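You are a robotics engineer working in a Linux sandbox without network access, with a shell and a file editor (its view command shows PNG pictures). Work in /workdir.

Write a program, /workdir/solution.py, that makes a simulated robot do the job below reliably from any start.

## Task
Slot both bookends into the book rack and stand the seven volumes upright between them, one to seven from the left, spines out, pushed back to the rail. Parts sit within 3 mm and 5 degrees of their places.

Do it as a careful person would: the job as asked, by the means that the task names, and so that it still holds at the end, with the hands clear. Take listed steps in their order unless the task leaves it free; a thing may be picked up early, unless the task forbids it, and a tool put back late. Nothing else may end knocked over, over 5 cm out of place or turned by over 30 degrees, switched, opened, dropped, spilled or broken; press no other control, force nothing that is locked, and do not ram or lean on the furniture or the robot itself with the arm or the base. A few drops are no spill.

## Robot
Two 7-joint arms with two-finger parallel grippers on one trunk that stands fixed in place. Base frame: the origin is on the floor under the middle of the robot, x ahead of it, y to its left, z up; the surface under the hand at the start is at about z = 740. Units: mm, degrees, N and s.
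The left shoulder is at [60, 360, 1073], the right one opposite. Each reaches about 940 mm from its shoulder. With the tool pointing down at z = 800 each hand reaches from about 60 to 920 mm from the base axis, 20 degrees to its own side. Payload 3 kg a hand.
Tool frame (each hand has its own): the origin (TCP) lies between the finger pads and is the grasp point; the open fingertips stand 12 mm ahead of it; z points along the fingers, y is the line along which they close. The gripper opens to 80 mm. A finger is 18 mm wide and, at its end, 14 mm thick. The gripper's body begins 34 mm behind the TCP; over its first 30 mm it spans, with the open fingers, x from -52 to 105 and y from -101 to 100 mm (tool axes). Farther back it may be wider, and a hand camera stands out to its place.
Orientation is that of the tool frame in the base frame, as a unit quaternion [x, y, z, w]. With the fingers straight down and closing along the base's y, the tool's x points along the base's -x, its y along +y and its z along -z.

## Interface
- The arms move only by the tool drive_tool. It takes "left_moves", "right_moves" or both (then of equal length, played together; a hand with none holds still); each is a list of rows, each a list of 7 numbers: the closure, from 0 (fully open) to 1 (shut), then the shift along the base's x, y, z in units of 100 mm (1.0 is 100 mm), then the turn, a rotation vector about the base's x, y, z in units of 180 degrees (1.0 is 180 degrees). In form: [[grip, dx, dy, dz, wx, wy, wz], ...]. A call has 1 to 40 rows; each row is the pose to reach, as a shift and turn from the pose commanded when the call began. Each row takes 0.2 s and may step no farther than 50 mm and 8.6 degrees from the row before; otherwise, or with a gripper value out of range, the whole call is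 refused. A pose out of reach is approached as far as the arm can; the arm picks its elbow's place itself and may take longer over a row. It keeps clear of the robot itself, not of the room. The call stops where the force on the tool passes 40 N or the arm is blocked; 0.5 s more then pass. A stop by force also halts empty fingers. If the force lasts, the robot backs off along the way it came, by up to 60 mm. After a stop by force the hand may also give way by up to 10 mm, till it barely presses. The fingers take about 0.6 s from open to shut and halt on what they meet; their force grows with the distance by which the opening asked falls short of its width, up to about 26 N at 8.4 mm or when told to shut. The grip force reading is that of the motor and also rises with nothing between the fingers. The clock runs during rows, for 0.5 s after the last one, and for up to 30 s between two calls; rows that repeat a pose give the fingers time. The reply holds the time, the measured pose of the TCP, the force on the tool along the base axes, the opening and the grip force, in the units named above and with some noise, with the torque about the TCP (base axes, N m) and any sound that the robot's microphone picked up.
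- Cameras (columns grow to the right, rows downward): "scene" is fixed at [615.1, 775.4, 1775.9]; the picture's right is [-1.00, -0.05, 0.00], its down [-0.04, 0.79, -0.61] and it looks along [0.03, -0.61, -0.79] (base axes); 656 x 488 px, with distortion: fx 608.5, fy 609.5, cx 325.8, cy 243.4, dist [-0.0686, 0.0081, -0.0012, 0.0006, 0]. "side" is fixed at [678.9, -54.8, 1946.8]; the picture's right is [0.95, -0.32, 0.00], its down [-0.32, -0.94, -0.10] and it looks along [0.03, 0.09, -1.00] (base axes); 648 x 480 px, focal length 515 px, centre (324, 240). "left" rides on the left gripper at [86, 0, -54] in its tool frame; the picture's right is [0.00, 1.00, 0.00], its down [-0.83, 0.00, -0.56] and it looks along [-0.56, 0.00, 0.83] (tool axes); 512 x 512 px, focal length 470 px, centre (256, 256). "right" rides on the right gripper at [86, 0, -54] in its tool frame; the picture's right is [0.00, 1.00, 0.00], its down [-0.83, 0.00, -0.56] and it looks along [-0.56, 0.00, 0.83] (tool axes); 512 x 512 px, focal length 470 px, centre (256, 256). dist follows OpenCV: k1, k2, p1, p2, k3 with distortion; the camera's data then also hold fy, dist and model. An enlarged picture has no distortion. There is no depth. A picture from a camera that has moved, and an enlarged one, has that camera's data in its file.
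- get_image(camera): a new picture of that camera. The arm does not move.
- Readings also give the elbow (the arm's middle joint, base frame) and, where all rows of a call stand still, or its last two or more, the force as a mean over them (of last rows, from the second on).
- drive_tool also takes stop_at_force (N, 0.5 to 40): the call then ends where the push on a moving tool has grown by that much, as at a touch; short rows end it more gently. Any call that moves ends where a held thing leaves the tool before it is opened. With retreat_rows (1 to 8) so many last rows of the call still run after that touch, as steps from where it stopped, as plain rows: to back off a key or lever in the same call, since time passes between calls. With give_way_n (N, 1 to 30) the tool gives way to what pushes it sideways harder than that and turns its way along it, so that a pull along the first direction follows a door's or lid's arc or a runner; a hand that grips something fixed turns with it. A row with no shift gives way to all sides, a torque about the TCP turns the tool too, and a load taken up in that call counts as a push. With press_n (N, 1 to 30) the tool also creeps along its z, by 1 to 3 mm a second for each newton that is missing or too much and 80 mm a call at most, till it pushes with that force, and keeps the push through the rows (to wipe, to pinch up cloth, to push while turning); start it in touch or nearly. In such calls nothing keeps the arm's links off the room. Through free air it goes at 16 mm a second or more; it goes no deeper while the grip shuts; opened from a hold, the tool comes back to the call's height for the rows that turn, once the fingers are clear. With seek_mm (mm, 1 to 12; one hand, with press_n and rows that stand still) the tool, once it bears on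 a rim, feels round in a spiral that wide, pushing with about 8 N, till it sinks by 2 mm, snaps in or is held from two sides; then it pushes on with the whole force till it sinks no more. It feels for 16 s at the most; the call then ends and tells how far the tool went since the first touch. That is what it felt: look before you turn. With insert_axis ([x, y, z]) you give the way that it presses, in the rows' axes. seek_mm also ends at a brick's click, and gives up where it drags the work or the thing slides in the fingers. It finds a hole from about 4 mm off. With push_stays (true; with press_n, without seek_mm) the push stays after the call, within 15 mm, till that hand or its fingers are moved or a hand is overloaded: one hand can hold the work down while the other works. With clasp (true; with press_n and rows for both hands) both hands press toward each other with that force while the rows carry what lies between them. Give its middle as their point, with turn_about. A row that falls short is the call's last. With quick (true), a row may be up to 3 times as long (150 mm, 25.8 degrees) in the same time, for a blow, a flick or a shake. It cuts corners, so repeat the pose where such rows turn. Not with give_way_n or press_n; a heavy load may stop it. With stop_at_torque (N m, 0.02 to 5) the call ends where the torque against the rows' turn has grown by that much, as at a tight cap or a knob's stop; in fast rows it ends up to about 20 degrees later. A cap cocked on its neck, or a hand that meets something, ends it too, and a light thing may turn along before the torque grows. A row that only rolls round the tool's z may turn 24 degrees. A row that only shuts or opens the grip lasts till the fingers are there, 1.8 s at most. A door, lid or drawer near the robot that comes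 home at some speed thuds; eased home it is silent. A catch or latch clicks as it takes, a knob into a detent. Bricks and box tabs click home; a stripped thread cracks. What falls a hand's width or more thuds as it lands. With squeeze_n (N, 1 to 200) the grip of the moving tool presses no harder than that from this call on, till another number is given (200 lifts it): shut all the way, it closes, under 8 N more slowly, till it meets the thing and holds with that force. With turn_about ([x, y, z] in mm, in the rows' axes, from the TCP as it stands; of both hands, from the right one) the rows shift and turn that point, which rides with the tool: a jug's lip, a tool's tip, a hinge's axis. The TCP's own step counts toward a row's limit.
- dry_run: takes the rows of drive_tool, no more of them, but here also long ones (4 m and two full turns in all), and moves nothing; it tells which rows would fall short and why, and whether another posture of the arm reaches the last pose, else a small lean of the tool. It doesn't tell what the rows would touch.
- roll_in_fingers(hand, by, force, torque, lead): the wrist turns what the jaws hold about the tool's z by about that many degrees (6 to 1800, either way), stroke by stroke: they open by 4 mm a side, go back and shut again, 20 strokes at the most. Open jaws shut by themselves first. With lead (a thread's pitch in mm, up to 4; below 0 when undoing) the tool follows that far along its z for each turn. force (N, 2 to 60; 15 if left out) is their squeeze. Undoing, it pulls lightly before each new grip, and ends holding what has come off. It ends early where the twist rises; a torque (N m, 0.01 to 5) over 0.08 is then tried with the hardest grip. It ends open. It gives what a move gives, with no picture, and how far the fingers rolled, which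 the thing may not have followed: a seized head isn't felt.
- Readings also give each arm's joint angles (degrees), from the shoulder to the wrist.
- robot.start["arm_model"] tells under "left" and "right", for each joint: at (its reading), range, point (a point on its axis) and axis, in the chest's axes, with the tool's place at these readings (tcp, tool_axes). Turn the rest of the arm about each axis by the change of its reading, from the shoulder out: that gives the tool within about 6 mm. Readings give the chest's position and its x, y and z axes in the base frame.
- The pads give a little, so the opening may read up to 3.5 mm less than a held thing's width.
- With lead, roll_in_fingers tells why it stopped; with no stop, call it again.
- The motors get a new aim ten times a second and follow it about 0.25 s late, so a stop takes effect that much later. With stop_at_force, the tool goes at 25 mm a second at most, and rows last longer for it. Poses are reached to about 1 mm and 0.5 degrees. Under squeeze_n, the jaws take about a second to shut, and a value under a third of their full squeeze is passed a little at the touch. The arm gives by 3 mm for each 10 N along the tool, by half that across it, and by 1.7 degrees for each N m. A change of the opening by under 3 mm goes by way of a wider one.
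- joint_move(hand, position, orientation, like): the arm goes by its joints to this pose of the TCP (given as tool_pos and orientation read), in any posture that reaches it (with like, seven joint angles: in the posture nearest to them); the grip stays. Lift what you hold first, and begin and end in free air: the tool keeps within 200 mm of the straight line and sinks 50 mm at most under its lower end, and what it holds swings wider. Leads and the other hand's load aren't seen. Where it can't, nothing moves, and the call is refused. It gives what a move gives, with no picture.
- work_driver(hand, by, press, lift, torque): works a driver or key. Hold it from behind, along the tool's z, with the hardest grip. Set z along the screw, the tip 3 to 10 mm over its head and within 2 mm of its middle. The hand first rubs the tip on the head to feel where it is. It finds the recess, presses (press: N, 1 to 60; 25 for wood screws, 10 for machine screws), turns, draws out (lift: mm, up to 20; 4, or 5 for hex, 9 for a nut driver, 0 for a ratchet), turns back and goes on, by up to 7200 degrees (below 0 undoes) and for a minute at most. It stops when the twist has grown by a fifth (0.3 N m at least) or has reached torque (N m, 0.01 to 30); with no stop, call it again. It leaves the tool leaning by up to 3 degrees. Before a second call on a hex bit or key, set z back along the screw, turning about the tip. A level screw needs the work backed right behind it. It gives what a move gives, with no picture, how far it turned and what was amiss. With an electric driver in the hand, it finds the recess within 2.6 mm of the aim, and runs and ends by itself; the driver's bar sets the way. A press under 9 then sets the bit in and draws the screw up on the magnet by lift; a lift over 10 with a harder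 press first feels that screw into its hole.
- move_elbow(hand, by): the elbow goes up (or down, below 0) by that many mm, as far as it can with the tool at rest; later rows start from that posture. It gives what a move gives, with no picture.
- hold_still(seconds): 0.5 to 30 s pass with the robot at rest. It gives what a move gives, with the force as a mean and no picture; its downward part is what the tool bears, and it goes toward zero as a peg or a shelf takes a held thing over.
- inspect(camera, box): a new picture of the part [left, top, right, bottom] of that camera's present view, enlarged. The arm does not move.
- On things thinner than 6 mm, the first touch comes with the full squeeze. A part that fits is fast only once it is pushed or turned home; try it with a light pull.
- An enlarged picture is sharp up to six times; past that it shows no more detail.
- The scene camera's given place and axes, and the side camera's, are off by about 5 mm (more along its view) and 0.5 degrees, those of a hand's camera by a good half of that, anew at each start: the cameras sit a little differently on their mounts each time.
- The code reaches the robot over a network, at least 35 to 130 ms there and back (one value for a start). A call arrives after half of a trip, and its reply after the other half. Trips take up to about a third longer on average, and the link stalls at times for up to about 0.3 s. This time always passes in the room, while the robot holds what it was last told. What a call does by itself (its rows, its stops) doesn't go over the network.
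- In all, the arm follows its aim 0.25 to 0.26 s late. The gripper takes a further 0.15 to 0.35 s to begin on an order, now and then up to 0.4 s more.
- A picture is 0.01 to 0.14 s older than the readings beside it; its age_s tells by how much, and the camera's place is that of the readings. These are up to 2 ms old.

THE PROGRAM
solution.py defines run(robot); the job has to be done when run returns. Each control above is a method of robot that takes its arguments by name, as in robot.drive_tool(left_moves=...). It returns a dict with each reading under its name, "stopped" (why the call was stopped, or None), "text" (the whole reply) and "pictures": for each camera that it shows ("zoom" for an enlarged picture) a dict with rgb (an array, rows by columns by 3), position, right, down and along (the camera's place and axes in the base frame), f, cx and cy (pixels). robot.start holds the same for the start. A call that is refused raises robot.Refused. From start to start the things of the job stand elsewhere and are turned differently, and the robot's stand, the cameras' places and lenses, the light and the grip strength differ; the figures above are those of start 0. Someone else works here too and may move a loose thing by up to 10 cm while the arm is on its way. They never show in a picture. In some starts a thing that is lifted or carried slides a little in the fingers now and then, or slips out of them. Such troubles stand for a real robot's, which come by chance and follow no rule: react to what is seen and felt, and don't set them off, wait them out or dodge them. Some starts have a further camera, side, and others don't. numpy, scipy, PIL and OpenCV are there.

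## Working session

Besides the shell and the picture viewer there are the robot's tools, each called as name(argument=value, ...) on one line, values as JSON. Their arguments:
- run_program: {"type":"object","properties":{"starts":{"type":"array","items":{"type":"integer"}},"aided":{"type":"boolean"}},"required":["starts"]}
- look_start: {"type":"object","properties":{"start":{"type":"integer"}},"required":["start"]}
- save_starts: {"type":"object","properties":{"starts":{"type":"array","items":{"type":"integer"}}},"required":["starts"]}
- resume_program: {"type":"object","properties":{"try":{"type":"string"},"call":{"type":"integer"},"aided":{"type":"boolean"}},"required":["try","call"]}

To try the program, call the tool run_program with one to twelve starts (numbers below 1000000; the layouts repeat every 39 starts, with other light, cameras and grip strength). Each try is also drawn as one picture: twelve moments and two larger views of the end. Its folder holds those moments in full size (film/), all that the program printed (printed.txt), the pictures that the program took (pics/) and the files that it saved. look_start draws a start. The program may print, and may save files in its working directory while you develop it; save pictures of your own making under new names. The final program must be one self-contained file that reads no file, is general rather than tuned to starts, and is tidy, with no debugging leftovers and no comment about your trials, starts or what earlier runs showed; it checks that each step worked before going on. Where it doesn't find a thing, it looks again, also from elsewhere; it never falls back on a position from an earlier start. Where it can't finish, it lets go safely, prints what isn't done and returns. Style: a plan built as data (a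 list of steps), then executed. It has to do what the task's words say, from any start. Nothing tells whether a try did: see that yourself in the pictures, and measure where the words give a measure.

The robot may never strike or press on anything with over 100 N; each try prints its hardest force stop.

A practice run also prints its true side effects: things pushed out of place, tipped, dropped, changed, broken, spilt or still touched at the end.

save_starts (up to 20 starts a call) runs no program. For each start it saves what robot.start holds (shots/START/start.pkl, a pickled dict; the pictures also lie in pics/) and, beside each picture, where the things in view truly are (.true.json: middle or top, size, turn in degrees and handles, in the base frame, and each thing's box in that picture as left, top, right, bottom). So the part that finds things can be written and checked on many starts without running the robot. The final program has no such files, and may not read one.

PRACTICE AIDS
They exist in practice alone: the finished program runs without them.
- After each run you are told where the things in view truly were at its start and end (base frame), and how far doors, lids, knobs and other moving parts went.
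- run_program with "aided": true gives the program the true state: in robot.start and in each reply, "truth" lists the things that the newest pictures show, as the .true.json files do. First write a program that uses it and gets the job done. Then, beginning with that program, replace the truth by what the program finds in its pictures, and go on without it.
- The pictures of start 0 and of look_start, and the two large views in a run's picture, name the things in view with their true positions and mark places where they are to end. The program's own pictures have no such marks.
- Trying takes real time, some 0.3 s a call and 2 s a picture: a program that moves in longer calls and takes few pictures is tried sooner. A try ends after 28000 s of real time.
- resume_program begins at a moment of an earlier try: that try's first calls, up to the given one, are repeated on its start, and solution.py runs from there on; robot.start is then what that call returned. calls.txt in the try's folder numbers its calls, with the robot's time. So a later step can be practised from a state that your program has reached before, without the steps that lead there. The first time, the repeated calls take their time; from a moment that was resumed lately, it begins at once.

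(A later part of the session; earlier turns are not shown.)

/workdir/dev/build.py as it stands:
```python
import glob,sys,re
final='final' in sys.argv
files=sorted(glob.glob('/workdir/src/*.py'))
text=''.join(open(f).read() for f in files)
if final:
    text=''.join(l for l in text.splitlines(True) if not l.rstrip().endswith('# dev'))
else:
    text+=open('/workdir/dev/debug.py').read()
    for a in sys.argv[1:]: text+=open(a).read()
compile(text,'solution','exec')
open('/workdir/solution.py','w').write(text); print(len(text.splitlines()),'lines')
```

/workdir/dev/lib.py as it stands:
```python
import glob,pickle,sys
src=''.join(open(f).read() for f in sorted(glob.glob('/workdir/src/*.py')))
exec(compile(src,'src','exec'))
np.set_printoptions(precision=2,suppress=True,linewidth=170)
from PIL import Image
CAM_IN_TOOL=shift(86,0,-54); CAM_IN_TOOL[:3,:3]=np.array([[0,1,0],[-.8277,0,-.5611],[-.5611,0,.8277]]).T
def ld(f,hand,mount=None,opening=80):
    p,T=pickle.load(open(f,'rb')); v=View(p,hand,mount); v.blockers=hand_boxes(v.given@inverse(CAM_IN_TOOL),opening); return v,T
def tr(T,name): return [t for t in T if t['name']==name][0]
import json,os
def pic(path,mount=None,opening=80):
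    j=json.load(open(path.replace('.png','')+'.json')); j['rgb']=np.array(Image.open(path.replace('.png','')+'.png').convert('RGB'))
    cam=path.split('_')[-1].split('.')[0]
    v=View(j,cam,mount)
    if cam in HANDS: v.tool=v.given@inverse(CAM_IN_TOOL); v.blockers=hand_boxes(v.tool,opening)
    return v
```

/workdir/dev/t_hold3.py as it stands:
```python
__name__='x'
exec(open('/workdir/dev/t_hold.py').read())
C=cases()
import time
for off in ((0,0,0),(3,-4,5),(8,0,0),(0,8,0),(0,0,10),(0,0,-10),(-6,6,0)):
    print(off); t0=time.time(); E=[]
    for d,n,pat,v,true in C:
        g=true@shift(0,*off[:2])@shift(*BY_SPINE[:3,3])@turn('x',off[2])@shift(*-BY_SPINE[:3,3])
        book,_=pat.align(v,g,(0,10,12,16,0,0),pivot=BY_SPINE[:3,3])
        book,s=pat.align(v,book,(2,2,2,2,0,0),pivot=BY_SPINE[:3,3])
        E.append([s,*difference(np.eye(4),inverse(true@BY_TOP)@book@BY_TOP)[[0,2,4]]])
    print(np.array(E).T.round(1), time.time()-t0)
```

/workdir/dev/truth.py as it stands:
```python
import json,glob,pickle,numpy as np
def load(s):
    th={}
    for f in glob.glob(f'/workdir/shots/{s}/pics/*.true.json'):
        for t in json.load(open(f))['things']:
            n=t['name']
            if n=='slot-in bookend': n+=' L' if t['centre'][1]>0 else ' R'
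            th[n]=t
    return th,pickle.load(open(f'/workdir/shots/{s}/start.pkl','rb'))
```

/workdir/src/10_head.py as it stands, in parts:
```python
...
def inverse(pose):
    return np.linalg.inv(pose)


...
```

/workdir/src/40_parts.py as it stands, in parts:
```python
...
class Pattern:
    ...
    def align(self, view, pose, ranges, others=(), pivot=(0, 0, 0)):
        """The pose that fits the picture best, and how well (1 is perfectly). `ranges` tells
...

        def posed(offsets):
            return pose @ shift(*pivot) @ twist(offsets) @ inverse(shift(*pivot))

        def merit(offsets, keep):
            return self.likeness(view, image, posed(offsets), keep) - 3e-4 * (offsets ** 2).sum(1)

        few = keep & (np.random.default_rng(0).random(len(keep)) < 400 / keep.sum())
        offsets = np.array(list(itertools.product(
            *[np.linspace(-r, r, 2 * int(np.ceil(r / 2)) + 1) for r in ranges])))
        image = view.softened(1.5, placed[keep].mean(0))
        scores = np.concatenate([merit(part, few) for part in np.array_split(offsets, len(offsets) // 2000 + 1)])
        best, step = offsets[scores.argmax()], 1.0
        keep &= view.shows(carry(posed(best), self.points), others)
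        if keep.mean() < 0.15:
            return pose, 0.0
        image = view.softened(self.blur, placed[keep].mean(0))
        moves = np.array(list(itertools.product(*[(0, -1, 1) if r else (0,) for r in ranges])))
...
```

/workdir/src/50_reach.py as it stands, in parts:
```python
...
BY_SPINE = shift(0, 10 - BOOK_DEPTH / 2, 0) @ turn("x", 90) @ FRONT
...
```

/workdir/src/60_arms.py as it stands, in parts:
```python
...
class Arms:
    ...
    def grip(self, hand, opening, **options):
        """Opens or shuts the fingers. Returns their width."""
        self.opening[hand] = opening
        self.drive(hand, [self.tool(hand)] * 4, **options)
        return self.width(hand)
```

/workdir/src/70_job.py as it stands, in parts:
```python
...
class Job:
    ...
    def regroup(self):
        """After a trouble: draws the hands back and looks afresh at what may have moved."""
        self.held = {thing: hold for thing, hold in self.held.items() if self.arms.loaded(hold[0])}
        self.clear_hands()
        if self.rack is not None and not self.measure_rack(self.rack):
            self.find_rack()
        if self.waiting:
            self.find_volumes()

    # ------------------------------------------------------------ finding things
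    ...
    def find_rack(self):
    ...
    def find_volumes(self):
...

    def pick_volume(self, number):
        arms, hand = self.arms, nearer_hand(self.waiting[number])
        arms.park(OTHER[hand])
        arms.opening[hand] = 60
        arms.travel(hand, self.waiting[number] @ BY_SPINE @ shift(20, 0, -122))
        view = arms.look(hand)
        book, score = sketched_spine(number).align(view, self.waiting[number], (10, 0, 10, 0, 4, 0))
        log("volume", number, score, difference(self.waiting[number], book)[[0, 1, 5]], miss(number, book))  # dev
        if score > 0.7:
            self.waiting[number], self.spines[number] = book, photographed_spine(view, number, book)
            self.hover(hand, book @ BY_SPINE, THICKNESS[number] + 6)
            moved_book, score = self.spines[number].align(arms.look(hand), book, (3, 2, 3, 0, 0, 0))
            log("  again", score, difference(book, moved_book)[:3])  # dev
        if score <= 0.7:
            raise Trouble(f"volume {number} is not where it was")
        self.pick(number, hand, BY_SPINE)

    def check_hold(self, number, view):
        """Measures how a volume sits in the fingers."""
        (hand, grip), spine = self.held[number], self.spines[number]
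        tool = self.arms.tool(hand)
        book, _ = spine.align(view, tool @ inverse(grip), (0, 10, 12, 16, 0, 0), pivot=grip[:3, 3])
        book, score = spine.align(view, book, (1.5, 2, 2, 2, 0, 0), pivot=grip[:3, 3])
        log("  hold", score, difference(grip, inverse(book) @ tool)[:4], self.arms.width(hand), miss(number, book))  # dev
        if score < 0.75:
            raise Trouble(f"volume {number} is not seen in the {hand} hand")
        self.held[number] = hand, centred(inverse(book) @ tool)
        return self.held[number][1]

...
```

```bash
cd /workdir; python - <<'EOF'
p='src/40_parts.py'
s=open(p).read()
s=s.replace('''        offsets = np.array(list(itertools.product(
            *[np.linspace(-r, r, 2 * int(np.ceil(r / 2)) + 1) for r in ranges])))''','''        offsets = 2 * np.array(list(itertools.product(*[np.arange(-(r // 2), r // 2 + 1) for r in ranges])))''')
s=s.replace('3e-4','6e-4')
open(p,'w').write(s)
p='dev/t_hold3.py'
s=open(p).read()
s=s.replace('''        book,_=pat.align(v,g,(0,10,12,16,0,0),pivot=BY_SPINE[:3,3])
        book,s=pat.align(v,book,(2,2,2,2,0,0),pivot=BY_SPINE[:3,3])''','''        book,s=pat.align(v,g,(1.9,10,12,16,0,0),pivot=BY_SPINE[:3,3])''').replace('round(1)','round(2)')
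open(p,'w').write(s)
EOF
python dev/t_hold3.py
```

```text
(0, 0, 0)
[[ 0.93  0.93  0.95  0.94  0.96  0.95  0.95  0.93  0.94  0.95  0.94  0.95  0.91]
 [-1.55 -1.67 -1.65  0.11 -0.72 -1.18 -1.55 -0.75 -0.49 -0.65 -1.78 -0.43 -0.26]
 [ 0.71 -0.29  1.39  0.01  0.64 -0.44  0.27  0.09  0.46  0.82  1.08 -0.57 -0.18]
 [ 0.5   0.5   0.25  0.19  0.31 -0.12  0.5   0.62  0.5   0.25  0.31 -0.06  0.13]] 10.099628448486328
(3, -4, 5)
[[ 0.93  0.93  0.95  0.94  0.96  0.95  0.95  0.93  0.94  0.95  0.94  0.95  0.91]
 [-2.85 -3.46 -3.18 -1.5  -2.   -2.89 -3.16 -2.29 -1.83 -2.26 -3.64 -2.56 -1.62]
 [ 2.76  2.48  3.9   2.65  2.73  2.36  2.69  2.65  2.6   3.41  4.    2.68  2.06]
 [ 0.88  1.    0.69  0.63  0.56  0.31  1.    1.06  0.88  0.69  0.81  0.56  0.5 ]] 10.242682218551636
(8, 0, 0)
[[ 0.94  0.94  0.96  0.94  0.96  0.95  0.95  0.93  0.95  0.95  0.95  0.95  0.91]
 [-2.84 -2.57 -2.42 -0.79 -1.48 -2.46 -2.97 -2.17 -1.39 -1.55 -2.1  -2.17 -1.1 ]
 [ 2.67  1.1   2.59  1.46  1.83  1.63  2.36  2.37  1.85  2.21  1.58  2.08  1.14]
 [ 0.94  0.75  0.5   0.44  0.44  0.19  0.94  1.06  0.75  0.5   0.38  0.44  0.38]] 11.637299299240112
(0, 8, 0)
[[ 0.92  0.92  0.94  0.93  0.95  0.95  0.94  0.92  0.93  0.94  0.94  0.94  0.9 ]
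 [ 0.97  0.97  1.71  2.23  1.48  1.6   0.9   1.44  1.52  1.8   1.12  2.35  1.67]
 [-3.26 -4.39 -4.03 -3.39 -2.89 -4.91 -3.45 -3.44 -2.63 -3.08 -3.46 -4.78 -3.33]
 [-0.31 -0.31 -0.81 -0.44 -0.44 -1.   -0.25 -0.06 -0.19 -0.5  -0.56 -1.   -0.44]] 10.78887128829956
(0, 0, 10)
[[ 0.93  0.93  0.95  0.94  0.96  0.95  0.95  0.93  0.94  0.95  0.94  0.95  0.91]
 [-0.56 -0.46 -0.76  0.28  0.12 -0.74 -1.1  -0.51 -0.24  0.21 -0.82  0.48  0.32]
 [-0.83 -2.1   0.03 -0.19 -0.59 -1.04 -0.37 -0.22  0.16 -0.44 -0.35 -1.81 -1.05]
 [ 0.13  0.06 -0.12  0.06 -0.19 -0.37  0.31  0.5   0.31 -0.12 -0.06 -0.5  -0.12]] 12.162889003753662
(0, 0, -10)
[[ 0.93  0.94  0.95  0.94  0.96  0.95  0.95  0.93  0.95  0.96  0.95  0.95  0.91]
 [-2.67 -2.62 -2.16 -0.81 -1.42 -1.84 -2.02 -1.98 -1.47 -1.49 -1.98 -1.41 -1.42]
 [ 2.3   1.1   2.08  1.46  1.67  0.48  0.87  1.97  1.9   2.    1.29  0.83  1.63]
 [ 1.    0.87  0.56  0.56  0.69  0.25  0.81  1.13  0.94  0.69  0.5   0.38  0.56]] 10.63872766494751
(-6, 6, 0)
[[ 0.91  0.93  0.94  0.93  0.95  0.94  0.95  0.92  0.93  0.94  0.94  0.95  0.9 ]
 [ 0.9   0.97  1.89  2.24  1.54  1.53  1.09  1.38  2.03  2.12  1.24  1.77  2.19]
 [-3.14 -4.33 -4.34 -3.39 -2.95 -4.78 -3.7  -3.38 -3.45 -3.58 -3.65 -3.84 -4.15]
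 [-0.25 -0.37 -0.81 -0.5  -0.44 -0.94 -0.31  0.   -0.31 -0.56 -0.56 -0.81 -0.62]] 11.057964086532593
```

```bash
cd /workdir; python - <<'EOF'
p='src/70_job.py'
s=open(p).read()
s=s.replace('''            self.find_rack()
        if self.waiting:
            self.find_volumes()
''','''            self.find_rack()
''')
s=s.replace('''        book, _ = spine.align(view, tool @ inverse(grip), (0, 10, 12, 16, 0, 0), pivot=grip[:3, 3])
        book, score = spine.align(view, book, (1.5, 2, 2, 2, 0, 0), pivot=grip[:3, 3])
''','''        book, score = spine.align(view, tool @ inverse(grip), (1.9, 10, 12, 16, 0, 0), pivot=grip[:3, 3])
''')
s=s.replace('''    def pick_volume(self, number):
        arms, hand''','''    def pick_volume(self, number):
        if number not in self.waiting:
            self.find_volumes()
        arms, hand''')
s=s.replace('''        if score <= 0.7:
            raise''','''        if score <= 0.7:
            del self.waiting[number]
            raise''')
open(p,'w').write(s)
EOF
python dev/build.py
```

```text
1368 lines
```

run_program(starts=[26,1,2,3], aided=true)

```text
start 26: the program ran to its end; ended at 940 s after 484 calls; force stops 0; side effects: none; picture: runs/017_start26/film.png
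truly, at the start (base frame, mm): book rack middle [697.0, -42.0, 774.0], turned -91.0 degrees; slot-in bookend middle [654.0, 330.0, 830.0], turned -81.0 degrees; teal volume middle [662.0, 279.0, 800.0], turned -81.0 degrees; orange volume middle [670.0, 231.0, 800.0], turned -81.0 degrees; purple volume middle [677.0, 183.0, 800.0], turned -81.0 degrees; yellow volume middle [607.0, -216.0, 800.0], turned -80.0 degrees; blue volume middle [616.0, -264.0, 800.0], turned -80.0 degrees; red volume middle [625.0, -312.0, 800.0], turned -80.0 degrees; green volume middle [634.0, -361.0, 800.0], turned -80.0 degrees; slot-in bookend middle [643.0, -411.0, 830.0], turned -80.0 degrees; small book holder middle [666.0, 255.0, 755.0], turned -81.0 degrees; long book holder middle [625.0, -312.0, 755.0], turned -80.0 degrees; book card middle [800.0, -305.0, 740.0]
truly, at the end (base frame, mm): book rack middle [697.0, -42.0, 774.0], turned -91.0 degrees; slot-in bookend middle [698.0, 42.0, 830.0], turned -91.0 degrees; teal volume middle [697.0, -64.0, 843.0], turned -91.0 degrees; orange volume middle [699.0, 7.0, 843.0], turned -91.0 degrees; purple volume middle [696.0, -108.0, 843.0], turned -91.0 degrees; yellow volume middle [698.0, -16.0, 843.0], turned -91.0 degrees; blue volume middle [697.0, -85.0, 843.0], turned -91.0 degrees; red volume middle [699.0, 28.0, 843.0], turned -91.0 degrees; green volume middle [698.0, -41.0, 843.0], turned -91.0 degrees; slot-in bookend middle [695.0, -125.0, 830.0], turned -91.0 degrees; long book holder middle [625.0, -312.0, 755.0], turned -80.0 degrees
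truly, parts that move: workbook cover turns from 0 (shut) to 175 (open) degrees: -0 at the start, -0 to -0 on the way, -0 at the end; open book front half turns from 0 (shut) to 190 (open) degrees: 200.8 at the start, 200.8 to 200.8 on the way, 200.8 at the end
Done.

start 1: the program ran to its end; ended at 1064 s after 522 calls; force stops 0; side effects: none; picture: runs/017_start1/film.png
truly, at the start (base frame, mm): book rack middle [805.0, 46.0, 774.0], turned 123.0 degrees; slot-in bookend middle [703.0, 384.0, 830.0], turned -85.0 degrees; teal volume middle [707.0, 333.0, 800.0], turned -85.0 degrees; orange volume middle [712.0, 284.0, 800.0], turned -85.0 degrees; purple volume middle [716.0, 236.0, 800.0], turned -85.0 degrees; yellow volume middle [650.0, -155.0, 800.0], turned -101.0 degrees; blue volume middle [640.0, -203.0, 800.0], turned -101.0 degrees; red volume middle [631.0, -251.0, 800.0], turned -101.0 degrees; green volume middle [621.0, -299.0, 800.0], turned -101.0 degrees; slot-in bookend middle [611.0, -349.0, 830.0], turned -101.0 degrees; long book holder middle [631.0, -251.0, 755.0], turned -101.0 degrees; book card middle [800.0, -255.0, 740.0]; small book holder middle [709.0, 309.0, 755.0], turned -85.0 degrees; ink pad middle [830.0, -400.0, 748.0], turned -90.0 degrees; book card middle [910.0, -245.0, 740.0]; rubber stamp middle [800.0, -500.0, 779.0], turned -82.0 degrees
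truly, at the end (base frame, mm): book rack middle [709.0, 40.0, 774.0], turned -85.0 degrees; slot-in bookend middle [701.0, 122.0, 830.0], turned -85.0 degrees; teal volume middle [712.0, 18.0, 843.0], turned -84.0 degrees; orange volume middle [705.0, 89.0, 843.0], turned -84.0 degrees; purple volume middle [716.0, -28.0, 843.0], turned -85.0 degrees; yellow volume middle [707.0, 64.0, 843.0], turned -85.0 degrees; blue volume middle [714.0, -5.0, 843.0], turned -85.0 degrees; red volume middle [703.0, 110.0, 843.0], turned -84.0 degrees; green volume middle [710.0, 41.0, 843.0], turned -84.0 degrees; slot-in bookend middle [716.0, -45.0, 830.0], turned -85.0 degrees
truly, parts that move: essay book cover turns from 0 (shut) to 175 (open) degrees: -0 at the start, -0 to -0 on the way, -0 at the end; open book front half turns from 0 (shut) to 190 (open) degrees: 200.8 at the start, 200.8 to 200.8 on the way, 200.8 at the end; open book front binding turns from -3 (shut) to 46 (open) degrees: 40.6 at the start, 40.6 to 40.6 on the way, 40.6 at the end; workbook cover turns from 0 (shut) to 175 (open) degrees: -0 at the start, -0 to -0 on the way, -0 at the end; open book back binding turns from -3 (shut) to 46 (open) degrees: 40.6 at the start, 40.6 to 40.6 on the way, 40.6 at the end; psychology book cover turns from 0 (shut) to 175 (open) degrees: -0 at the start, -0 to -0 on the way, -0 at the end; bookkeeping textbook cover turns from 0 (shut) to 175 (open) degrees: -0 at the start, -0 to -0 on the way, -0 at the end; teal textbook cover turns from 0 (shut) to 175 (open) degrees: -0 at the start, -0 to -0 on the way, -0 at the end
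Done.

start 2: the program ran to its end; ended at 1031 s after 468 calls; force stops 0; side effects: none; picture: runs/017_start2/film.png
truly, at the start (base frame, mm): book rack middle [781.0, -63.0, 774.0], turned 118.0 degrees; slot-in bookend middle [575.0, 283.0, 830.0], turned -87.0 degrees; teal volume middle [578.0, 232.0, 800.0], turned -87.0 degrees; orange volume middle [580.0, 183.0, 800.0], turned -87.0 degrees; purple volume middle [583.0, 134.0, 800.0], turned -87.0 degrees; yellow volume middle [527.0, -178.0, 800.0], turned -81.0 degrees; blue volume middle [535.0, -227.0, 800.0], turned -81.0 degrees; red volume middle [543.0, -275.0, 800.0], turned -81.0 degrees; green volume middle [551.0, -323.0, 800.0], turned -81.0 degrees; slot-in bookend middle [559.0, -374.0, 830.0], turned -81.0 degrees; long book holder middle [543.0, -275.0, 755.0], turned -81.0 degrees; small book holder middle [579.0, 208.0, 755.0], turned -87.0 degrees; book card middle [750.0, -355.0, 740.0]
truly, at the end (base frame, mm): book rack middle [699.0, -35.0, 774.0], turned -90.0 degrees; slot-in bookend middle [699.0, 48.0, 830.0], turned -90.0 degrees; teal volume middle [700.0, -57.0, 843.0], turned -90.0 degrees; orange volume middle [700.0, 14.0, 843.0], turned -90.0 degrees; purple volume middle [700.0, -102.0, 843.0], turned -90.0 degrees; yellow volume middle [700.0, -10.0, 843.0], turned -90.0 degrees; blue volume middle [700.0, -79.0, 843.0], turned -90.0 degrees; red volume middle [698.0, 36.0, 843.0], turned -90.0 degrees; green volume middle [700.0, -34.0, 843.0], turned -90.0 degrees; slot-in bookend middle [699.0, -117.0, 830.0], turned -90.0 degrees; long book holder middle [543.0, -275.0, 755.0], turned -81.0 degrees
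truly, parts that move: essay book cover turns from 0 (shut) to 175 (open) degrees: -0 at the start, -0 to -0 on the way, -0 at the end; psychology book cover turns from 0 (shut) to 175 (open) degrees: -0 at the start, -0 to -0 on the way, -0 at the end; open book front half turns from 0 (shut) to 190 (open) degrees: 200.8 at the start, 200.8 to 200.8 on the way, 200.8 at the end; open book front binding turns from -3 (shut) to 46 (open) degrees: 40.6 at the start, 40.6 to 40.6 on the way, 40.6 at the end; open book back binding turns from -3 (shut) to 46 (open) degrees: 40.6 at the start, 40.6 to 40.6 on the way, 40.6 at the end; workbook cover turns from 0 (shut) to 175 (open) degrees: -0 at the start, -0 to -0 on the way, -0 at the end; bookkeeping textbook cover turns from 0 (shut) to 175 (open) degrees: -0 at the start, -0 to -0 on the way, -0 at the end; dictionary cover turns from 0 (shut) to 175 (open) degrees: -0 at the start, -0 to -0 on the way, -0 at the end
Done.

start 3: the program ran to its end; ended at 931 s after 429 calls; force stops 0; side effects: none; picture: runs/017_start3/film.png
truly, at the start (base frame, mm): book rack middle [752.0, -52.0, 774.0], turned 79.0 degrees; slot-in bookend middle [524.0, 217.0, 830.0], turned -91.0 degrees; teal volume middle [523.0, 166.0, 800.0], turned -91.0 degrees; orange volume middle [521.0, 117.0, 800.0], turned -91.0 degrees; purple volume middle [520.0, 68.0, 800.0], turned -91.0 degrees; yellow volume middle [592.0, -282.0, 800.0], turned -103.0 degrees; blue volume middle [582.0, -330.0, 800.0], turned -103.0 degrees; red volume middle [571.0, -377.0, 800.0], turned -103.0 degrees; green volume middle [560.0, -425.0, 800.0], turned -103.0 degrees; slot-in bookend middle [549.0, -475.0, 830.0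], turned -103.0 degrees; small book holder middle [522.0, 142.0, 755.0], turned -91.0 degrees; long book holder middle [571.0, -377.0, 755.0], turned -103.0 degrees; book card middle [750.0, -355.0, 740.0]
truly, at the end (base frame, mm): book rack middle [701.0, -35.0, 774.0], turned -90.0 degrees; slot-in bookend middle [701.0, 47.0, 830.0], turned -90.0 degrees; teal volume middle [702.0, -58.0, 843.0], turned -90.0 degrees; orange volume middle [702.0, 13.0, 843.0], turned -90.0 degrees; purple volume middle [702.0, -103.0, 843.0], turned -90.0 degrees; yellow volume middle [702.0, -9.0, 843.0], turned -90.0 degrees; blue volume middle [700.0, -80.0, 843.0], turned -90.0 degrees; red volume middle [702.0, 35.0, 843.0], turned -90.0 degrees; green volume middle [702.0, -34.0, 843.0], turned -90.0 degrees; slot-in bookend middle [701.0, -120.0, 830.0], turned -90.0 degrees; long book holder middle [571.0, -377.0, 755.0], turned -103.0 degrees
truly, parts that move: open book front half turns from 0 (shut) to 190 (open) degrees: 200.8 at the start, 200.8 to 200.8 on the way, 200.8 at the end; workbook cover turns from 0 (shut) to 175 (open) degrees: -0 at the start, -0 to -0 on the way, -0 at the end; open book front binding turns from -3 (shut) to 46 (open) degrees: 40.6 at the start, 40.6 to 40.6 on the way, 40.6 at the end; essay book cover turns from 0 (shut) to 175 (open) degrees: -0 at the start, -0 to -0 on the way, -0 at the end; psychology book cover turns from 0 (shut) to 175 (open) degrees: -0 at the start, -0 to -0 on the way, -0 at the end; bookkeeping textbook cover turns from 0 (shut) to 175 (open) degrees: -0 at the start, -0 to -0 on the way, -0 at the end; open book back binding turns from -3 (shut) to 46 (open) degrees: 40.6 at the start, 40.6 to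 40.6 on the way, 40.6 at the end; dictionary cover turns from 0 (shut) to 175 (open) degrees: -0 at the start, -0 to -0 on the way, -0 at the end
Done.
```

View /workdir/runs/017_start26/film.png

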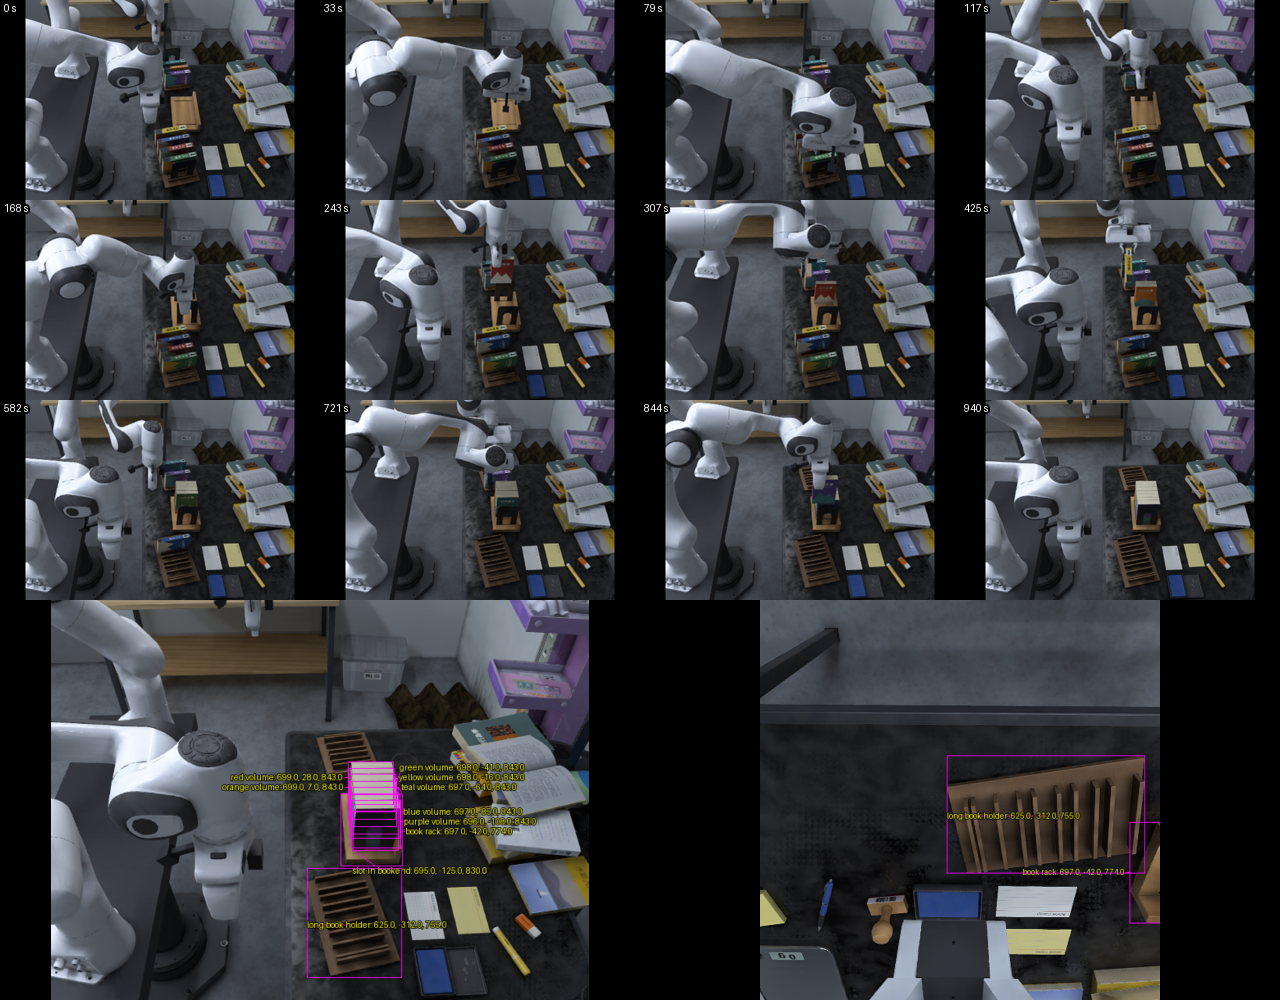

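```bash
cd /workdir; cp solution.py dev/sol_017.py; grep -vE "again|  rack|volume [0-9] 0" runs/017_start26/log.txt | awk '/stands/{last=$0; next} {print}' | sed -n '18,200p' | cut -c1-330; tail -9 runs/017_start26/log.txt
```

```text
[165 c90]   tip -0.79 1.50 MISS [2.1 0.4 0.1] yaw -0.0 tilt 0
[182 c97]   insert 0 19.21 [0.6, 0.8, -2.5] [0.07, -0.09, -0.01]
[187 c100] == stand volume 1
[202 c112]   take 1 0.99 21.90 [-0.5, -0.4, -0.2] [0.0, 0.02, 0.0]
[217 c118]   hold 0.96 [ 0.1 -0.9 -0.1 -0.3] 21.90 MISS [-0.   1.5 -0.1] yaw -0.0 tilt 45
[225 c121]   take 1 -1.96 21.80 [-0.2, -0.3, 0.1] [0.06, -0.02, 0.01]
[239 c127]   hold 0.97 [0.5 0.7 1.9 0.3] 21.80 MISS [-0.2  1.1 -0.4] yaw -0.3 tilt 1
[260 c136]   down 5.60 [ 0.1 -0.1 -0.9] [-0.9, -0.5, 0.2] [-0.02, 0.02, 0.01]
[274 c141]   push -0.66 [-2.3, 0.5, 0.1]
[278 c145] == stand volume 2
[292 c154]   take 2 1.73 19.00 [0.0, -1.3, 0.6] [-0.06, 0.01, 0.0]
[308 c161]   hold 0.95 [ 1.  -0.9 -0.4  0.5] 19.00 MISS [ 1.2 -0.7 -1.3] yaw 0.0 tilt 45
[316 c164]   take 2 0.40 18.80 [0.6, -0.2, 0.1] [-0.04, -0.01, 0.0]
[330 c170]   hold 0.97 [ 0.8 -0.4  0.6 -0.1] 18.80 MISS [ 1.5  0.6 -1.3] yaw 0.2 tilt 0
[357 c186]   down 5.00 [ 1.  -0.4 -0.7] [-0.1, 0.3, 0.6] [0.0, 0.04, 0.01]
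[368 c191]   push 26.26 [0.2, 0.7, -0.8]
[370 c192]   push 19.37 [-0.2, -0.4, -0.2]
[373 c193]   push 0.75 [-1.5, -0.1, -0.3]
[379 c199] == stand volume 3
[392 c207]   take 3 -0.72 26.00 [0.1, -0.1, -0.5] [-0.08, 0.0, -0.04]
[407 c214]   hold 0.94 [ 0.1 -1.1  0.3  0.1] 26.00 MISS [-0.2  0.2 -1.4] yaw -0.1 tilt 45
[416 c217]   take 3 1.42 26.00 [-0.2, -0.2, -0.1] [0.0, -0.03, -0.03]
[433 c225]   hold 0.97 [0.9 1.2 1.1 0.1] 26.00 MISS [-0.3  0.6 -1.3] yaw -0.0 tilt 0
[452 c231]   down 3.80 [-0.   0.6 -1.2] [0.9, 0.1, 0.4] [-0.04, 0.01, -0.01]
[463 c236]   push 20.24 [0.0, -0.4, 0.4]
[467 c237]   push 0.52 [-1.1, -0.4, -0.1]
[473 c243] == stand volume 4
[495 c258]   take 4 0.79 20.70 [0.1, -0.6, 0.3] [-0.01, -0.04, 0.04]
[510 c265]   hold 0.95 [ 0.2 -1.1  0.8 -0.1] 20.70 MISS [-0.2  1.2 -0.9] yaw 0.1 tilt 45
[519 c268]   take 4 0.50 21.10 [2.7, 0.6, -0.6] [0.02, -0.06, 0.03]
[536 c277]   hold 0.97 [ 0.8  0.8  0.7 -0. ] 21.10 MISS [-0.2  1.2 -1.5] yaw -0.5 tilt 0
[559 c287]   down 4.30 [ 0.3 -0.2 -0.8] [0.5, -0.5, 0.3] [-0.03, 0.07, -0.03]
[570 c292]   push 16.40 [0.3, 0.7, 0.3]
[573 c293]   push 1.01 [-0.9, -0.2, 1.2]
[580 c299] == stand volume 5
[598 c312]   take 5 -1.80 23.80 [-0.1, -0.2, -0.3] [0.01, 0.0, 0.0]
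[615 c320]   hold 0.96 [ 0.6 -1.1  0.5  0.5] 23.80 MISS [ 0.4  0.4 -1.4] yaw -0.2 tilt 45
[623 c323]   take 5 1.55 24.10 [1.5, 0.7, 0.8] [0.07, -0.01, 0.06]
[642 c332]   hold 0.96 [ 0.7 -0.5  0.2  0.3] 24.10 MISS [ 1.3  0.4 -1.1] yaw -0.3 tilt 0
[664 c344]   down 5.90 [ 0.2 -0.2 -1.1] [0.3, 0.3, 0.0] [0.06, 0.02, 0.01]
[674 c349]   push 29.35 [0.5, -1.5, 0.5]
[677 c350]   push 16.36 [0.4, -0.5, 0.2]
[680 c351]   push 0.18 [-1.5, -0.2, 1.1]
[685 c356] == stand volume 6
[698 c364]   take 6 1.20 17.90 [0.9, -1.0, 0.2] [-0.03, 0.0, -0.02]
[713 c370]   hold 0.94 [ 0.1 -1.   0.8 -0.1] 17.90 MISS [-0.   1.1 -0.3] yaw 0.1 tilt 45
[721 c373]   take 6 -1.90 17.80 [-3.9, 0.4, 0.7] [0.0, 0.03, -0.05]
[738 c381]   hold 0.96 [0.9 0.9 1.3 0.5] 17.80 MISS [-0.1  1.3 -1.4] yaw -0.3 tilt 1
[758 c388]   down 4.50 [-0.9  0.2 -1.3] [-0.2, 0.2, -0.3] [0.03, 0.07, 0.0]
[770 c393]   push 14.24 [0.1, 0.1, -0.7]
[772 c394]   push 9.45 [0.1, 0.5, -0.1]
[774 c395]   push 1.09 [-1.0, -0.5, 0.7]
[780 c401] == stand volume 7
[801 c417]   take 7 -1.40 26.90 [-1.4, -0.2, -0.2] [-0.04, 0.0, -0.03]
[818 c425]   hold 0.97 [ 1.1 -0.9  0.4  0.6] 26.90 MISS [ 0.6  0.  -1.9] yaw -0.3 tilt 45
[826 c428]   take 7 0.81 27.00 [1.5, -0.8, 0.4] [0.03, -0.03, -0.01]
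[841 c434]   hold 0.97 [ 0.8 -0.6  0.6  0.2] 27.00 MISS [ 1.8  1.  -1.8] yaw 0.3 tilt 0
[865 c447]   down 4.40 [-0.9 -0.4 -1.6] [0.9, -0.1, 0.2] [0.01, 0.02, -0.03]
[878 c452]   push 5.02 [0.2, 0.6, 0.8]
[880 c453]   push 0.36 [-1.7, 0.1, 0.0]
[885 c458] == set the left bookend upright
[905 c467]   snug [{'name': 'slot-in bookend', 'centre': [698.0, 42.0, 830.0], 'size': [2.0, 100.0, 165.0], 'yaw': -91.0, 'tilt': 1, 'foot_top_z': [748.0, 913.0]}, {'name': 'slot-in bookend', 'centre': [695.0, -127.0, 830.0], 'size': [2.0, 100.0, 165.0], 'yaw': -91.0, 'tilt': 2, 'foot_top_z': [748.0, 913.0]}] [697.1  41.1 830.5 
[905 c467] == set the right bookend upright
[921 c474]   snug [{'name': 'slot-in bookend', 'centre': [698.0, 42.0, 830.0], 'size': [2.0, 100.0, 165.0], 'yaw': -91.0, 'tilt': 1, 'foot_top_z': [748.0, 913.0]}, {'name': 'slot-in bookend', 'centre': [695.0, -125.0, 830.0], 'size': [2.0, 100.0, 165.0], 'yaw': -91.0, 'tilt': 0, 'foot_top_z': [748.0, 913.0]}] [ 693.7 -123.9  830
[921 c474] == check the row
[932 c481] == take the hands away
[932 c481]   rack [0.2 0.1 0.6] 1.00 MISS [-1.5  0.4  0. ] yaw 0.4 tilt 0
[932 c481]   stands 1 0.97 [-1.3  0.4 -0.2] MISS [-0.9  1.4 -0. ] yaw 0.4 tilt 0
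[932 c481]   stands 2 0.97 [-1.2  0.4 -0.1] MISS [-1.1  1.1 -0. ] yaw 0.4 tilt 0
[932 c481]   stands 3 0.97 [-1.2 -0.2  0. ] MISS [-0.9  0.8  0. ] yaw 0.4 tilt 0
[932 c481]   stands 4 0.97 [-1.  -0.1  0.2] MISS [-1.1  1.3 -0. ] yaw 0.4 tilt 0
[932 c481]   stands 5 0.96 [-1.5 -0.2  0. ] MISS [-0.4  1.6  0. ] yaw 0.4 tilt 0
[932 c481]   stands 6 0.96 [-1.9 -0.4  0.2] MISS [-0.8  1.3 -0. ] yaw 0.4 tilt 0
[932 c481]   stands 7 0.97 [-2.4 -0.4 -0.2] MISS [-0.1  1.5 -0. ] yaw 0.4 tilt 0
[932 c481] == take the hands away
```

```bash
cd /workdir; cat dev/t_goal.py; ls -la --time-style=full-iso runs/017_*/calls.txt runs/017_*/solution.py runs/017_*/log.txt; nproc; ls start0 start0/pics; cat runs/017_start26/truth_481.json | head -c 2500
```

```text
exec(open('/workdir/dev/lib.py').read())
sys.path.insert(0,'dev'); from truth import load
N={'red':1,'orange':2,'yellow':3,'green':4,'teal':5,'blue':6,'purple':7}
def f(r): return '(%4d %4d %4d)'%(r[0,3],r[1,3],yaw_of(r))
goals=np.array([on_table(x,y,yaw) for x in range(450,880,10) for y in range(-240,241,5) for yaw in range(-180,180,5)])
ims=[]
for s in map(int,sys.argv[1:]):
    t,st=load(s); r=t['book rack']; R=on_table(*r['centre'][:2],r['yaw'])
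    V={N[k.split()[0]]:on_table(*v['centre'][:2],v['yaw']+90,800.5)@LYING for k,v in t.items() if 'volume' in k}
    E=[on_table(*v['centre'][:2],v['yaw'],830.5) for k,v in t.items() if 'bookend' in k]
    P=RackPlanner(V,E,R); w=P.working_reach(goals); G=goals[w>-30]; w=w[w>-30]
    for oh in (12,30,50):
        room=P.room(G,oh); o=[]
        for lo in range(-180,180,30):
            y=np.degrees(np.arctan2(G[:,1,0],G[:,0,0])); m=(y>=lo-.1)&(y<lo+29)&(room>4)
            if m.any(): i=np.where(m)[0][np.minimum(w[m],4*room[m]).argmax()]; o.append(f(G[i])+'w%d r%d'%(w[i],room[i]))
        print(s,oh,*o)
    v=View(st['pictures']['scene'],'scene'); xs=np.arange(1050,350,-1.5); ys=np.arange(400,-400,-1.5)
    im=np.ascontiguousarray((255*(v.plan(xs,ys,740)[0]/255)**.7).astype(np.uint8))
    for pose,half in P.holders+rack_boxes(R):
        q=carry(pose,half*np.array([[1,1,0],[1,-1,0],[-1,-1,0],[-1,1,0]])); cv2.polylines(im,[np.int32(np.c_[(400-q[:,1])/1.5,(1050-q[:,0])/1.5])],True,(255,0,255),1)
    cv2.putText(im,str(s),(5,25),0,.8,(255,255,0),2); ims.append(im)
while len(ims)%3: ims.append(0*im)
Image.fromarray(np.vstack([np.hstack(ims[i:i+3]) for i in range(0,len(ims),3)])).save('pics/a.png')
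-rw-r--r-- 1 agent agent 11816 1970-01-01 00:00:00.000000000 +0000 runs/017_start1/calls.txt
-rw-r--r-- 1 agent agent 10891 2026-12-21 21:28:17.701871356 +0000 runs/017_start1/log.txt
-rw-r--r-- 1 agent agent 68116 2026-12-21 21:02:42.994034752 +0000 runs/017_start1/solution.py
-rw-r--r-- 1 agent agent 10554 1970-01-01 00:00:00.000000000 +0000 runs/017_start2/calls.txt
-rw-r--r-- 1 agent agent 11354 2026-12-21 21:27:32.208725778 +0000 runs/017_start2/log.txt
-rw-r--r-- 1 agent agent 68116 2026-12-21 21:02:44.565729066 +0000 runs/017_start2/solution.py
-rw-r--r-- 1 agent agent 10908 1970-01-01 00:00:00.000000000 +0000 runs/017_start26/calls.txt
-rw-r--r-- 1 agent agent 10768 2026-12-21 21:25:58.764210926 +0000 runs/017_start26/log.txt
-rw-r--r-- 1 agent agent 68116 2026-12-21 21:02:43.094206167 +0000 runs/017_start26/solution.py
-rw-r--r-- 1 agent agent  9653 1970-01-01 00:00:00.000000000 +0000 runs/017_start3/calls.txt
-rw-r--r-- 1 agent agent 10942 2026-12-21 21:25:52.238345191 +0000 runs/017_start3/log.txt
-rw-r--r-- 1 agent agent 68116 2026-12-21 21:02:42.396192273 +0000 runs/017_start3/solution.py
2
start0:
pics

start0/pics:
000_left.json
000_left.png
000_right.json
000_right.png
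000_scene.json
000_scene.png
000_side.json
000_side.png
[{"name": "book rack", "centre": [697.0, -42.0, 774.0], "size": [230.0, 136.0, 68.0], "yaw": -91.0, "tilt": 0, "foot_top_z": [740.0, 808.0]}, {"name": "slot-in bookend", "centre": [698.0, 42.0, 830.0], "size": [2.0, 100.0, 165.0], "yaw": -91.0, "tilt": 1, "foot_top_z": [748.0, 913.0]}, {"name": "teal volume", "centre": [697.0, -64.0, 843.0], "size": [24.0, 105.0, 150.0], "yaw": -91.0, "tilt": 0, "foot_top_z": [768.0, 918.0]}, {"name": "orange volume", "centre": [699.0, 7.0, 843.0], "size": [19.0, 105.0, 150.0], "yaw": -91.0, "tilt": 0, "foot_top_z": [768.0, 918.0]}, {"name": "purple volume", "centre": [696.0, -108.0, 843.0], "size": [27.0, 105.0, 150.0], "yaw": -91.0, "tilt": 0, "foot_top_z": [768.0, 918.0]}, {"name": "yellow volume", "centre": [698.0, -16.0, 843.0], "size": [26.0, 105.0, 150.0], "yaw": -91.0, "tilt": 0, "foot_top_z": [768.0, 918.0]}, {"name": "blue volume", "centre": [697.0, -85.0, 843.0], "size": [18.0, 105.0, 150.0], "yaw": -91.0, "tilt": 0, "foot_top_z": [768.0, 918.0]}, {"name": "red volume", "centre": [699.0, 28.0, 843.0], "size": [22.0, 105.0, 150.0], "yaw": -91.0, "tilt": 0, "foot_top_z": [768.0, 918.0]}, {"name": "green volume", "centre": [698.0, -41.0, 843.0], "size": [21.0, 105.0, 150.0], "yaw": -91.0, "tilt": 0, "foot_top_z": [768.0, 918.0]}, {"name": "slot-in bookend", "centre": [695.0, -125.0, 830.0], "size": [2.0, 100.0, 165.0], "yaw": -91.0, "tilt": 0, "foot_top_z": [748.0, 913.0]}, {"name": "long book holder", "centre": [625.0, -312.0, 755.0], "size": [249.0, 160.0, 30.0], "yaw": -80.0, "tilt": 0, "foot_top_z": [740.0, 770.0]}, {"name": "small book holder", "centre": [666.0, 255.0, 755.0], "size": [200.0, 160.0, 30.0], "yaw": -81.0, "tilt": 0, "foot_top_z": [740.0, 770.0]}]
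```

View /workdir/start0/pics/000_side.png

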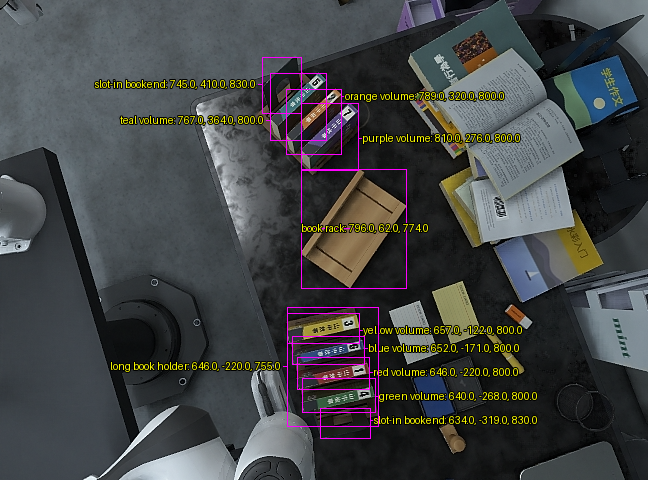

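```bash
cd /workdir; cat dev/t_plan.py; python dev/t_goal.py 6 14 12 2>&1 | tail -3; cat dev/lay.py
```

```text
exec(open('/workdir/dev/lib.py').read())
sys.path.insert(0,'dev'); from truth import load
import time
N={'red':1,'orange':2,'yellow':3,'green':4,'teal':5,'blue':6,'purple':7}
def f(r): return '(%4d %4d %4d)'%(r[0,3],r[1,3],yaw_of(r))
def g(h,G): return '%s x%d axis %s'%(h[0],G[0,3],G[:2,2])
for s in (map(int,sys.argv[1:]) if sys.argv[1:] else range(39)):
    t,_=load(s); r=t['book rack']; R=on_table(*r['centre'][:2],r['yaw'])
    V={N[k.split()[0]]:on_table(*v['centre'][:2],v['yaw']+90,800.5)@LYING for k,v in t.items() if 'volume' in k}
    E=[on_table(*v['centre'][:2],v['yaw'],830.5) for k,v in t.items() if 'bookend' in k]
    P=RackPlanner(V,E,[R]); o='%2d '%s+f(R); t0=time.time()
    for k in range(5):
        if P.well_placed(R[None])[0]: o+=' OK reach %d room %d'%(P.working_reach(R[None])[0],P.room(R[None])[0]); break
        T=P.moves(R)
        if not T: o+=' STUCK'; break
        h,G,path,lift=T[0]; o+=" h%d"%(P.carried(h,G,R,path[0])[0,2,3]-740) if lift else ""; R=path[-1]; o+=(' lift ' if lift else ' TOW %d '%(15*len(path)))+g(h,G)+f(R)
    print(o,'%.0fs'%(time.time()-t0),flush=True)
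  File "src", line 625, in __init__
  File "src", line 81, in carry
IndexError: too many indices for array: array is 1-dimensional, but 2 were indexed
import sys; sys.path.insert(0,'/workdir/dev')
from truth import load
import numpy as np
for s in range(39):
    t,st=load(s)
    def f(n):
        if n not in t: return '      --       '
        return '(%4d %4d %4d)'%(*t[n]['centre'][:2],t[n]['yaw'])
    print('%2d'%s,'rack',f('book rack'),'purple',f('purple volume'),'endL',f('slot-in bookend L'),'yellow',f('yellow volume'),'endR',f('slot-in bookend R'),'side' if 'side' in st['pictures'] else '')
```

```bash
cd /workdir; sed -i 's/P=RackPlanner(V,E,R)/P=RackPlanner(V,E,[R])/' dev/t_goal.py; python dev/t_goal.py 6 14 12 2>&1 | tail -9; (python dev/t_plan.py $(seq 0 19) > /tmp/p1.txt & python dev/t_plan.py $(seq 20 38) > /tmp/p2.txt; wait); cat /tmp/p1.txt /tmp/p2.txt
```

```text
6 12 ( 660   10 -175)w4 r6 ( 800   20 -100)w-29 r4 ( 800   35  -80)w-12 r4 ( 740   10  -35)w-27 r5 ( 670   30  -25)w29 r9 ( 670   50    0)w12 r10 ( 670    0  175)w-4 r6
6 30 ( 650   15 -165)w16 r4 ( 800   20 -100)w-29 r4 ( 800   35  -80)w-12 r4 ( 740   10  -35)w-27 r5 ( 650   40  -19)w43 r11 ( 670   50    0)w12 r10 ( 650   20  165)w0 r13
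6 50 ( 630   25 -160)w30 r10 ( 800   20 -100)w-29 r4 ( 800   35  -80)w-12 r4 ( 740   10  -35)w-27 r5 ( 640   40  -25)w58 r13 ( 670   50    0)w12 r10 ( 630   25  160)w10 r9
14 12 ( 670 -160 -155)w5 r7 ( 700 -150 -150)w-6 r6 ( 790  -70 -109)w-21 r6 ( 660 -125  175)w-14 r8
14 30 ( 650 -155 -160)w16 r4 ( 700 -150 -150)w-6 r6 ( 800  -35 -105)w-16 r4 ( 640 -125  175)w2 r8
14 50 ( 630 -165 -160)w26 r7 ( 700 -150 -150)w-6 r6 ( 800  -35 -105)w-16 r4 ( 620 -130  175)w14 r10
12 12 ( 670  -25 -160)w26 r7 ( 660   15 -125)w50 r12 ( 630   15  -95)w111 r26 ( 630   20  -89)w114 r31 ( 670   50  -59)w78 r24 ( 670   90  -29)w41 r10 ( 660   65    0)w14 r18 ( 670    5   29)w-7 r10 ( 620   -5   85)w19 r7 ( 610   -5   89)w27 r6 ( 660   20  125)w0 r12 ( 680  -50  175)w2 r13
12 30 ( 650  -30 -160)w45 r10 ( 650   20 -125)w55 r17 ( 620   20  -95)w115 r31 ( 610   25  -89)w126 r33 ( 650   50  -59)w95 r25 ( 660   90  -29)w50 r12 ( 640   95    0)w16 r16 ( 650   -5   40)w6 r4 ( 600    0   85)w32 r9 ( 590    0   89)w41 r11 ( 640   20  125)w17 r10 ( 650    5  160)w6 r10
12 50 ( 640  -25 -155)w55 r13 ( 630   25 -125)w67 r18 ( 600   25  -95)w126 r34 ( 610   25  -80)w138 r34 ( 640   50  -59)w104 r28 ( 640   85  -29)w65 r18 ( 620  125    0)w19 r6 ( 630   -5   40)w23 r10 ( 580    5   85)w45 r13 ( 570    5   89)w54 r13 ( 620   15  125)w33 r10 ( 640   -5  150)w19 r18
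 0 ( 796   62   36) h15 lift l x0 axis [0. 0.]( 700   60  -80) OK reach 51 room 29 10s
 1 ( 805   46  123) h15 lift l x0 axis [-0.  0.]( 710   40  -85) OK reach 49 room 46 10s
 2 ( 781  -63  118) h15 lift r x0 axis [0. 0.]( 700  -35  -89) OK reach 50 room 28 14s
 3 ( 752  -52   79) h50 lift r x0 axis [0. 0.]( 700  -35  -89) OK reach 50 room 31 11s
 4 ( 805   61 -174) h50 lift r x0 axis [-0.39  0.  ]( 710   25  -89) OK reach 52 room 72 8s
 5 ( 839   56   19) TOW 105 l x-100 axis [0.26 0.  ]( 750   34   35) h50 lift l x0 axis [0.21 0.  ]( 710   30  -85) OK reach 55 room 25 21s
 6 ( 825   20   -1) TOW 150 l x-100 axis [0.   0.37]( 688   49   15) TOW 15 l x-100 axis [0. 0.]( 684   57   11) TOW 15 l x-100 axis [0. 0.]( 693   60    8) TOW 15 l x-100 axis [0. 0.]( 682   58   11) TOW 15 l x-100 axis [0. 0.]( 693   60    8) 68s
 7 ( 757    9  -92) OK reach 21 room 27 0s
 8 ( 760   68  150) h50 lift l x0 axis [-0.39  0.  ]( 670   70  -95) OK reach 48 room 25 7s
 9 ( 616   15  135) h15 lift l x0 axis [0. 0.]( 620   15  -89) OK reach 125 room 46 14s
10 ( 716  -90 -123) OK reach 16 room 32 0s
11 ( 813  -41  152) h125 lift r x0 axis [-0.21  0.  ]( 720  -25  -89) OK reach 41 room 18 4s
12 ( 841   40 -115) TOW 165 r x100 axis [-0.5  0. ]( 776  106 -154) h15 lift l x0 axis [-0.21  0.  ]( 690   55  -89) OK reach 49 room 29 23s
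13 ( 751   82  -43) h15 lift l x0 axis [0. 0.]( 700   50  -85) OK reach 51 room 39 14s
14 ( 871 -127  -91) TOW 120 r x100 axis [-0.26  0.51]( 817 -149 -121) TOW 15 r x55 axis [-0.26  0.  ]( 807 -146 -125) TOW 15 r x55 axis [-0.  0.]( 804 -131 -124) TOW 15 r x100 axis [0.26 0.  ]( 800 -144 -126) TOW 15 r x55 axis [-0.  0.]( 803 -130 -124) 38s
15 ( 657  -51 -177) OK reach 17 room 32 0s
16 ( 833   83 -108) TOW 150 l x-55 axis [0.   0.53]( 698   59  -88) OK reach 43 room 16 12s
17 ( 435  -12   -3) h15 lift l x0 axis [0. 0.]( 430  -10  -89) OK reach 154 room 31 16s
18 ( 776  -69  146) h50 lift r x0 axis [0. 0.]( 680  -70  -95) OK reach 51 room 27 5s
19 ( 856  -11   53) h15 lift r x0 axis [0.39 0.  ]( 660  -35  -85) OK reach 73 room 26 9s
20 ( 808  -58  -84) TOW 120 r x55 axis [0.   0.37]( 715  -54 -108) OK reach 50 room 12 14s
21 ( 799  -79  163) h50 lift r x0 axis [-0.  0.]( 700  -55 -100) OK reach 51 room 30 11s
22 ( 829   -6  100) h125 lift r x0 axis [0.21 0.  ]( 690  -50  -95) OK reach 56 room 30 5s
23 ( 814   38  -96) TOW 90 l x-55 axis [0.26 0.36]( 738   22  -81) OK reach 40 room 17 9s
24 ( 805  -54 -124) h50 lift r x0 axis [-0.39  0.  ]( 700  -35  -89) OK reach 50 room 30 7s
25 ( 717   88 -168) h15 lift l x0 axis [0. 0.]( 690   70  -80) OK reach 52 room 28 12s
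26 ( 697  -42  -91) OK reach 50 room 18 0s
27 ( 820    7 -173) h125 lift r x0 axis [-0.39  0.  ]( 680  -30  -80) OK reach 55 room 25 5s
28 ( 673  -46  -96) OK reach 72 room 32 0s
29 ( 820  -20  117) h15 lift r x0 axis [-0.  0.]( 710  -30 -100) OK reach 58 room 48 9s
30 ( 712  -32   -5) TOW 90 l x55 axis [0. 0.]( 651  -97   -8) h125 lift l x0 axis [0. 0.]( 590  -55  -89) OK reach 116 room 20 33s
31 ( 659  -98  -22) TOW 90 l x-100 axis [0. 0.]( 610  -22  -24) OK reach 44 room 6 36s
32 ( 663  -57  -89) OK reach 64 room 32 0s
33 ( 704   44  160) TOW 45 l x100 axis [0. 0.]( 661   43  156) h125 lift l x0 axis [-0.39  0.  ]( 640   50  -89) OK reach 89 room 9 34s
34 ( 834   25  -80) TOW 135 l x-55 axis [0.26 0.36]( 735  -15  -53) h15 lift l x0 axis [0.21 0.  ]( 710  -10  -85) OK reach 50 room 29 14s
35 ( 864   21   71) TOW 210 r x-100 axis [0. 0.]( 694   27   35) h50 lift l x0 axis [0. 0.]( 690   30  -89) OK reach 64 room 30 31s
36 ( 756  -26 -163) h15 lift r x0 axis [-0.  0.]( 710  -30 -100) OK reach 58 room 55 16s
37 ( 724  -51   87) h50 lift r x0 axis [0. 0.]( 700  -45  -95) OK reach 51 room 35 7s
38 ( 860  -77 -177) h15 lift r x0 axis [-0.39  0.  ]( 700  -45  -95) OK reach 51 room 29 7s
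```

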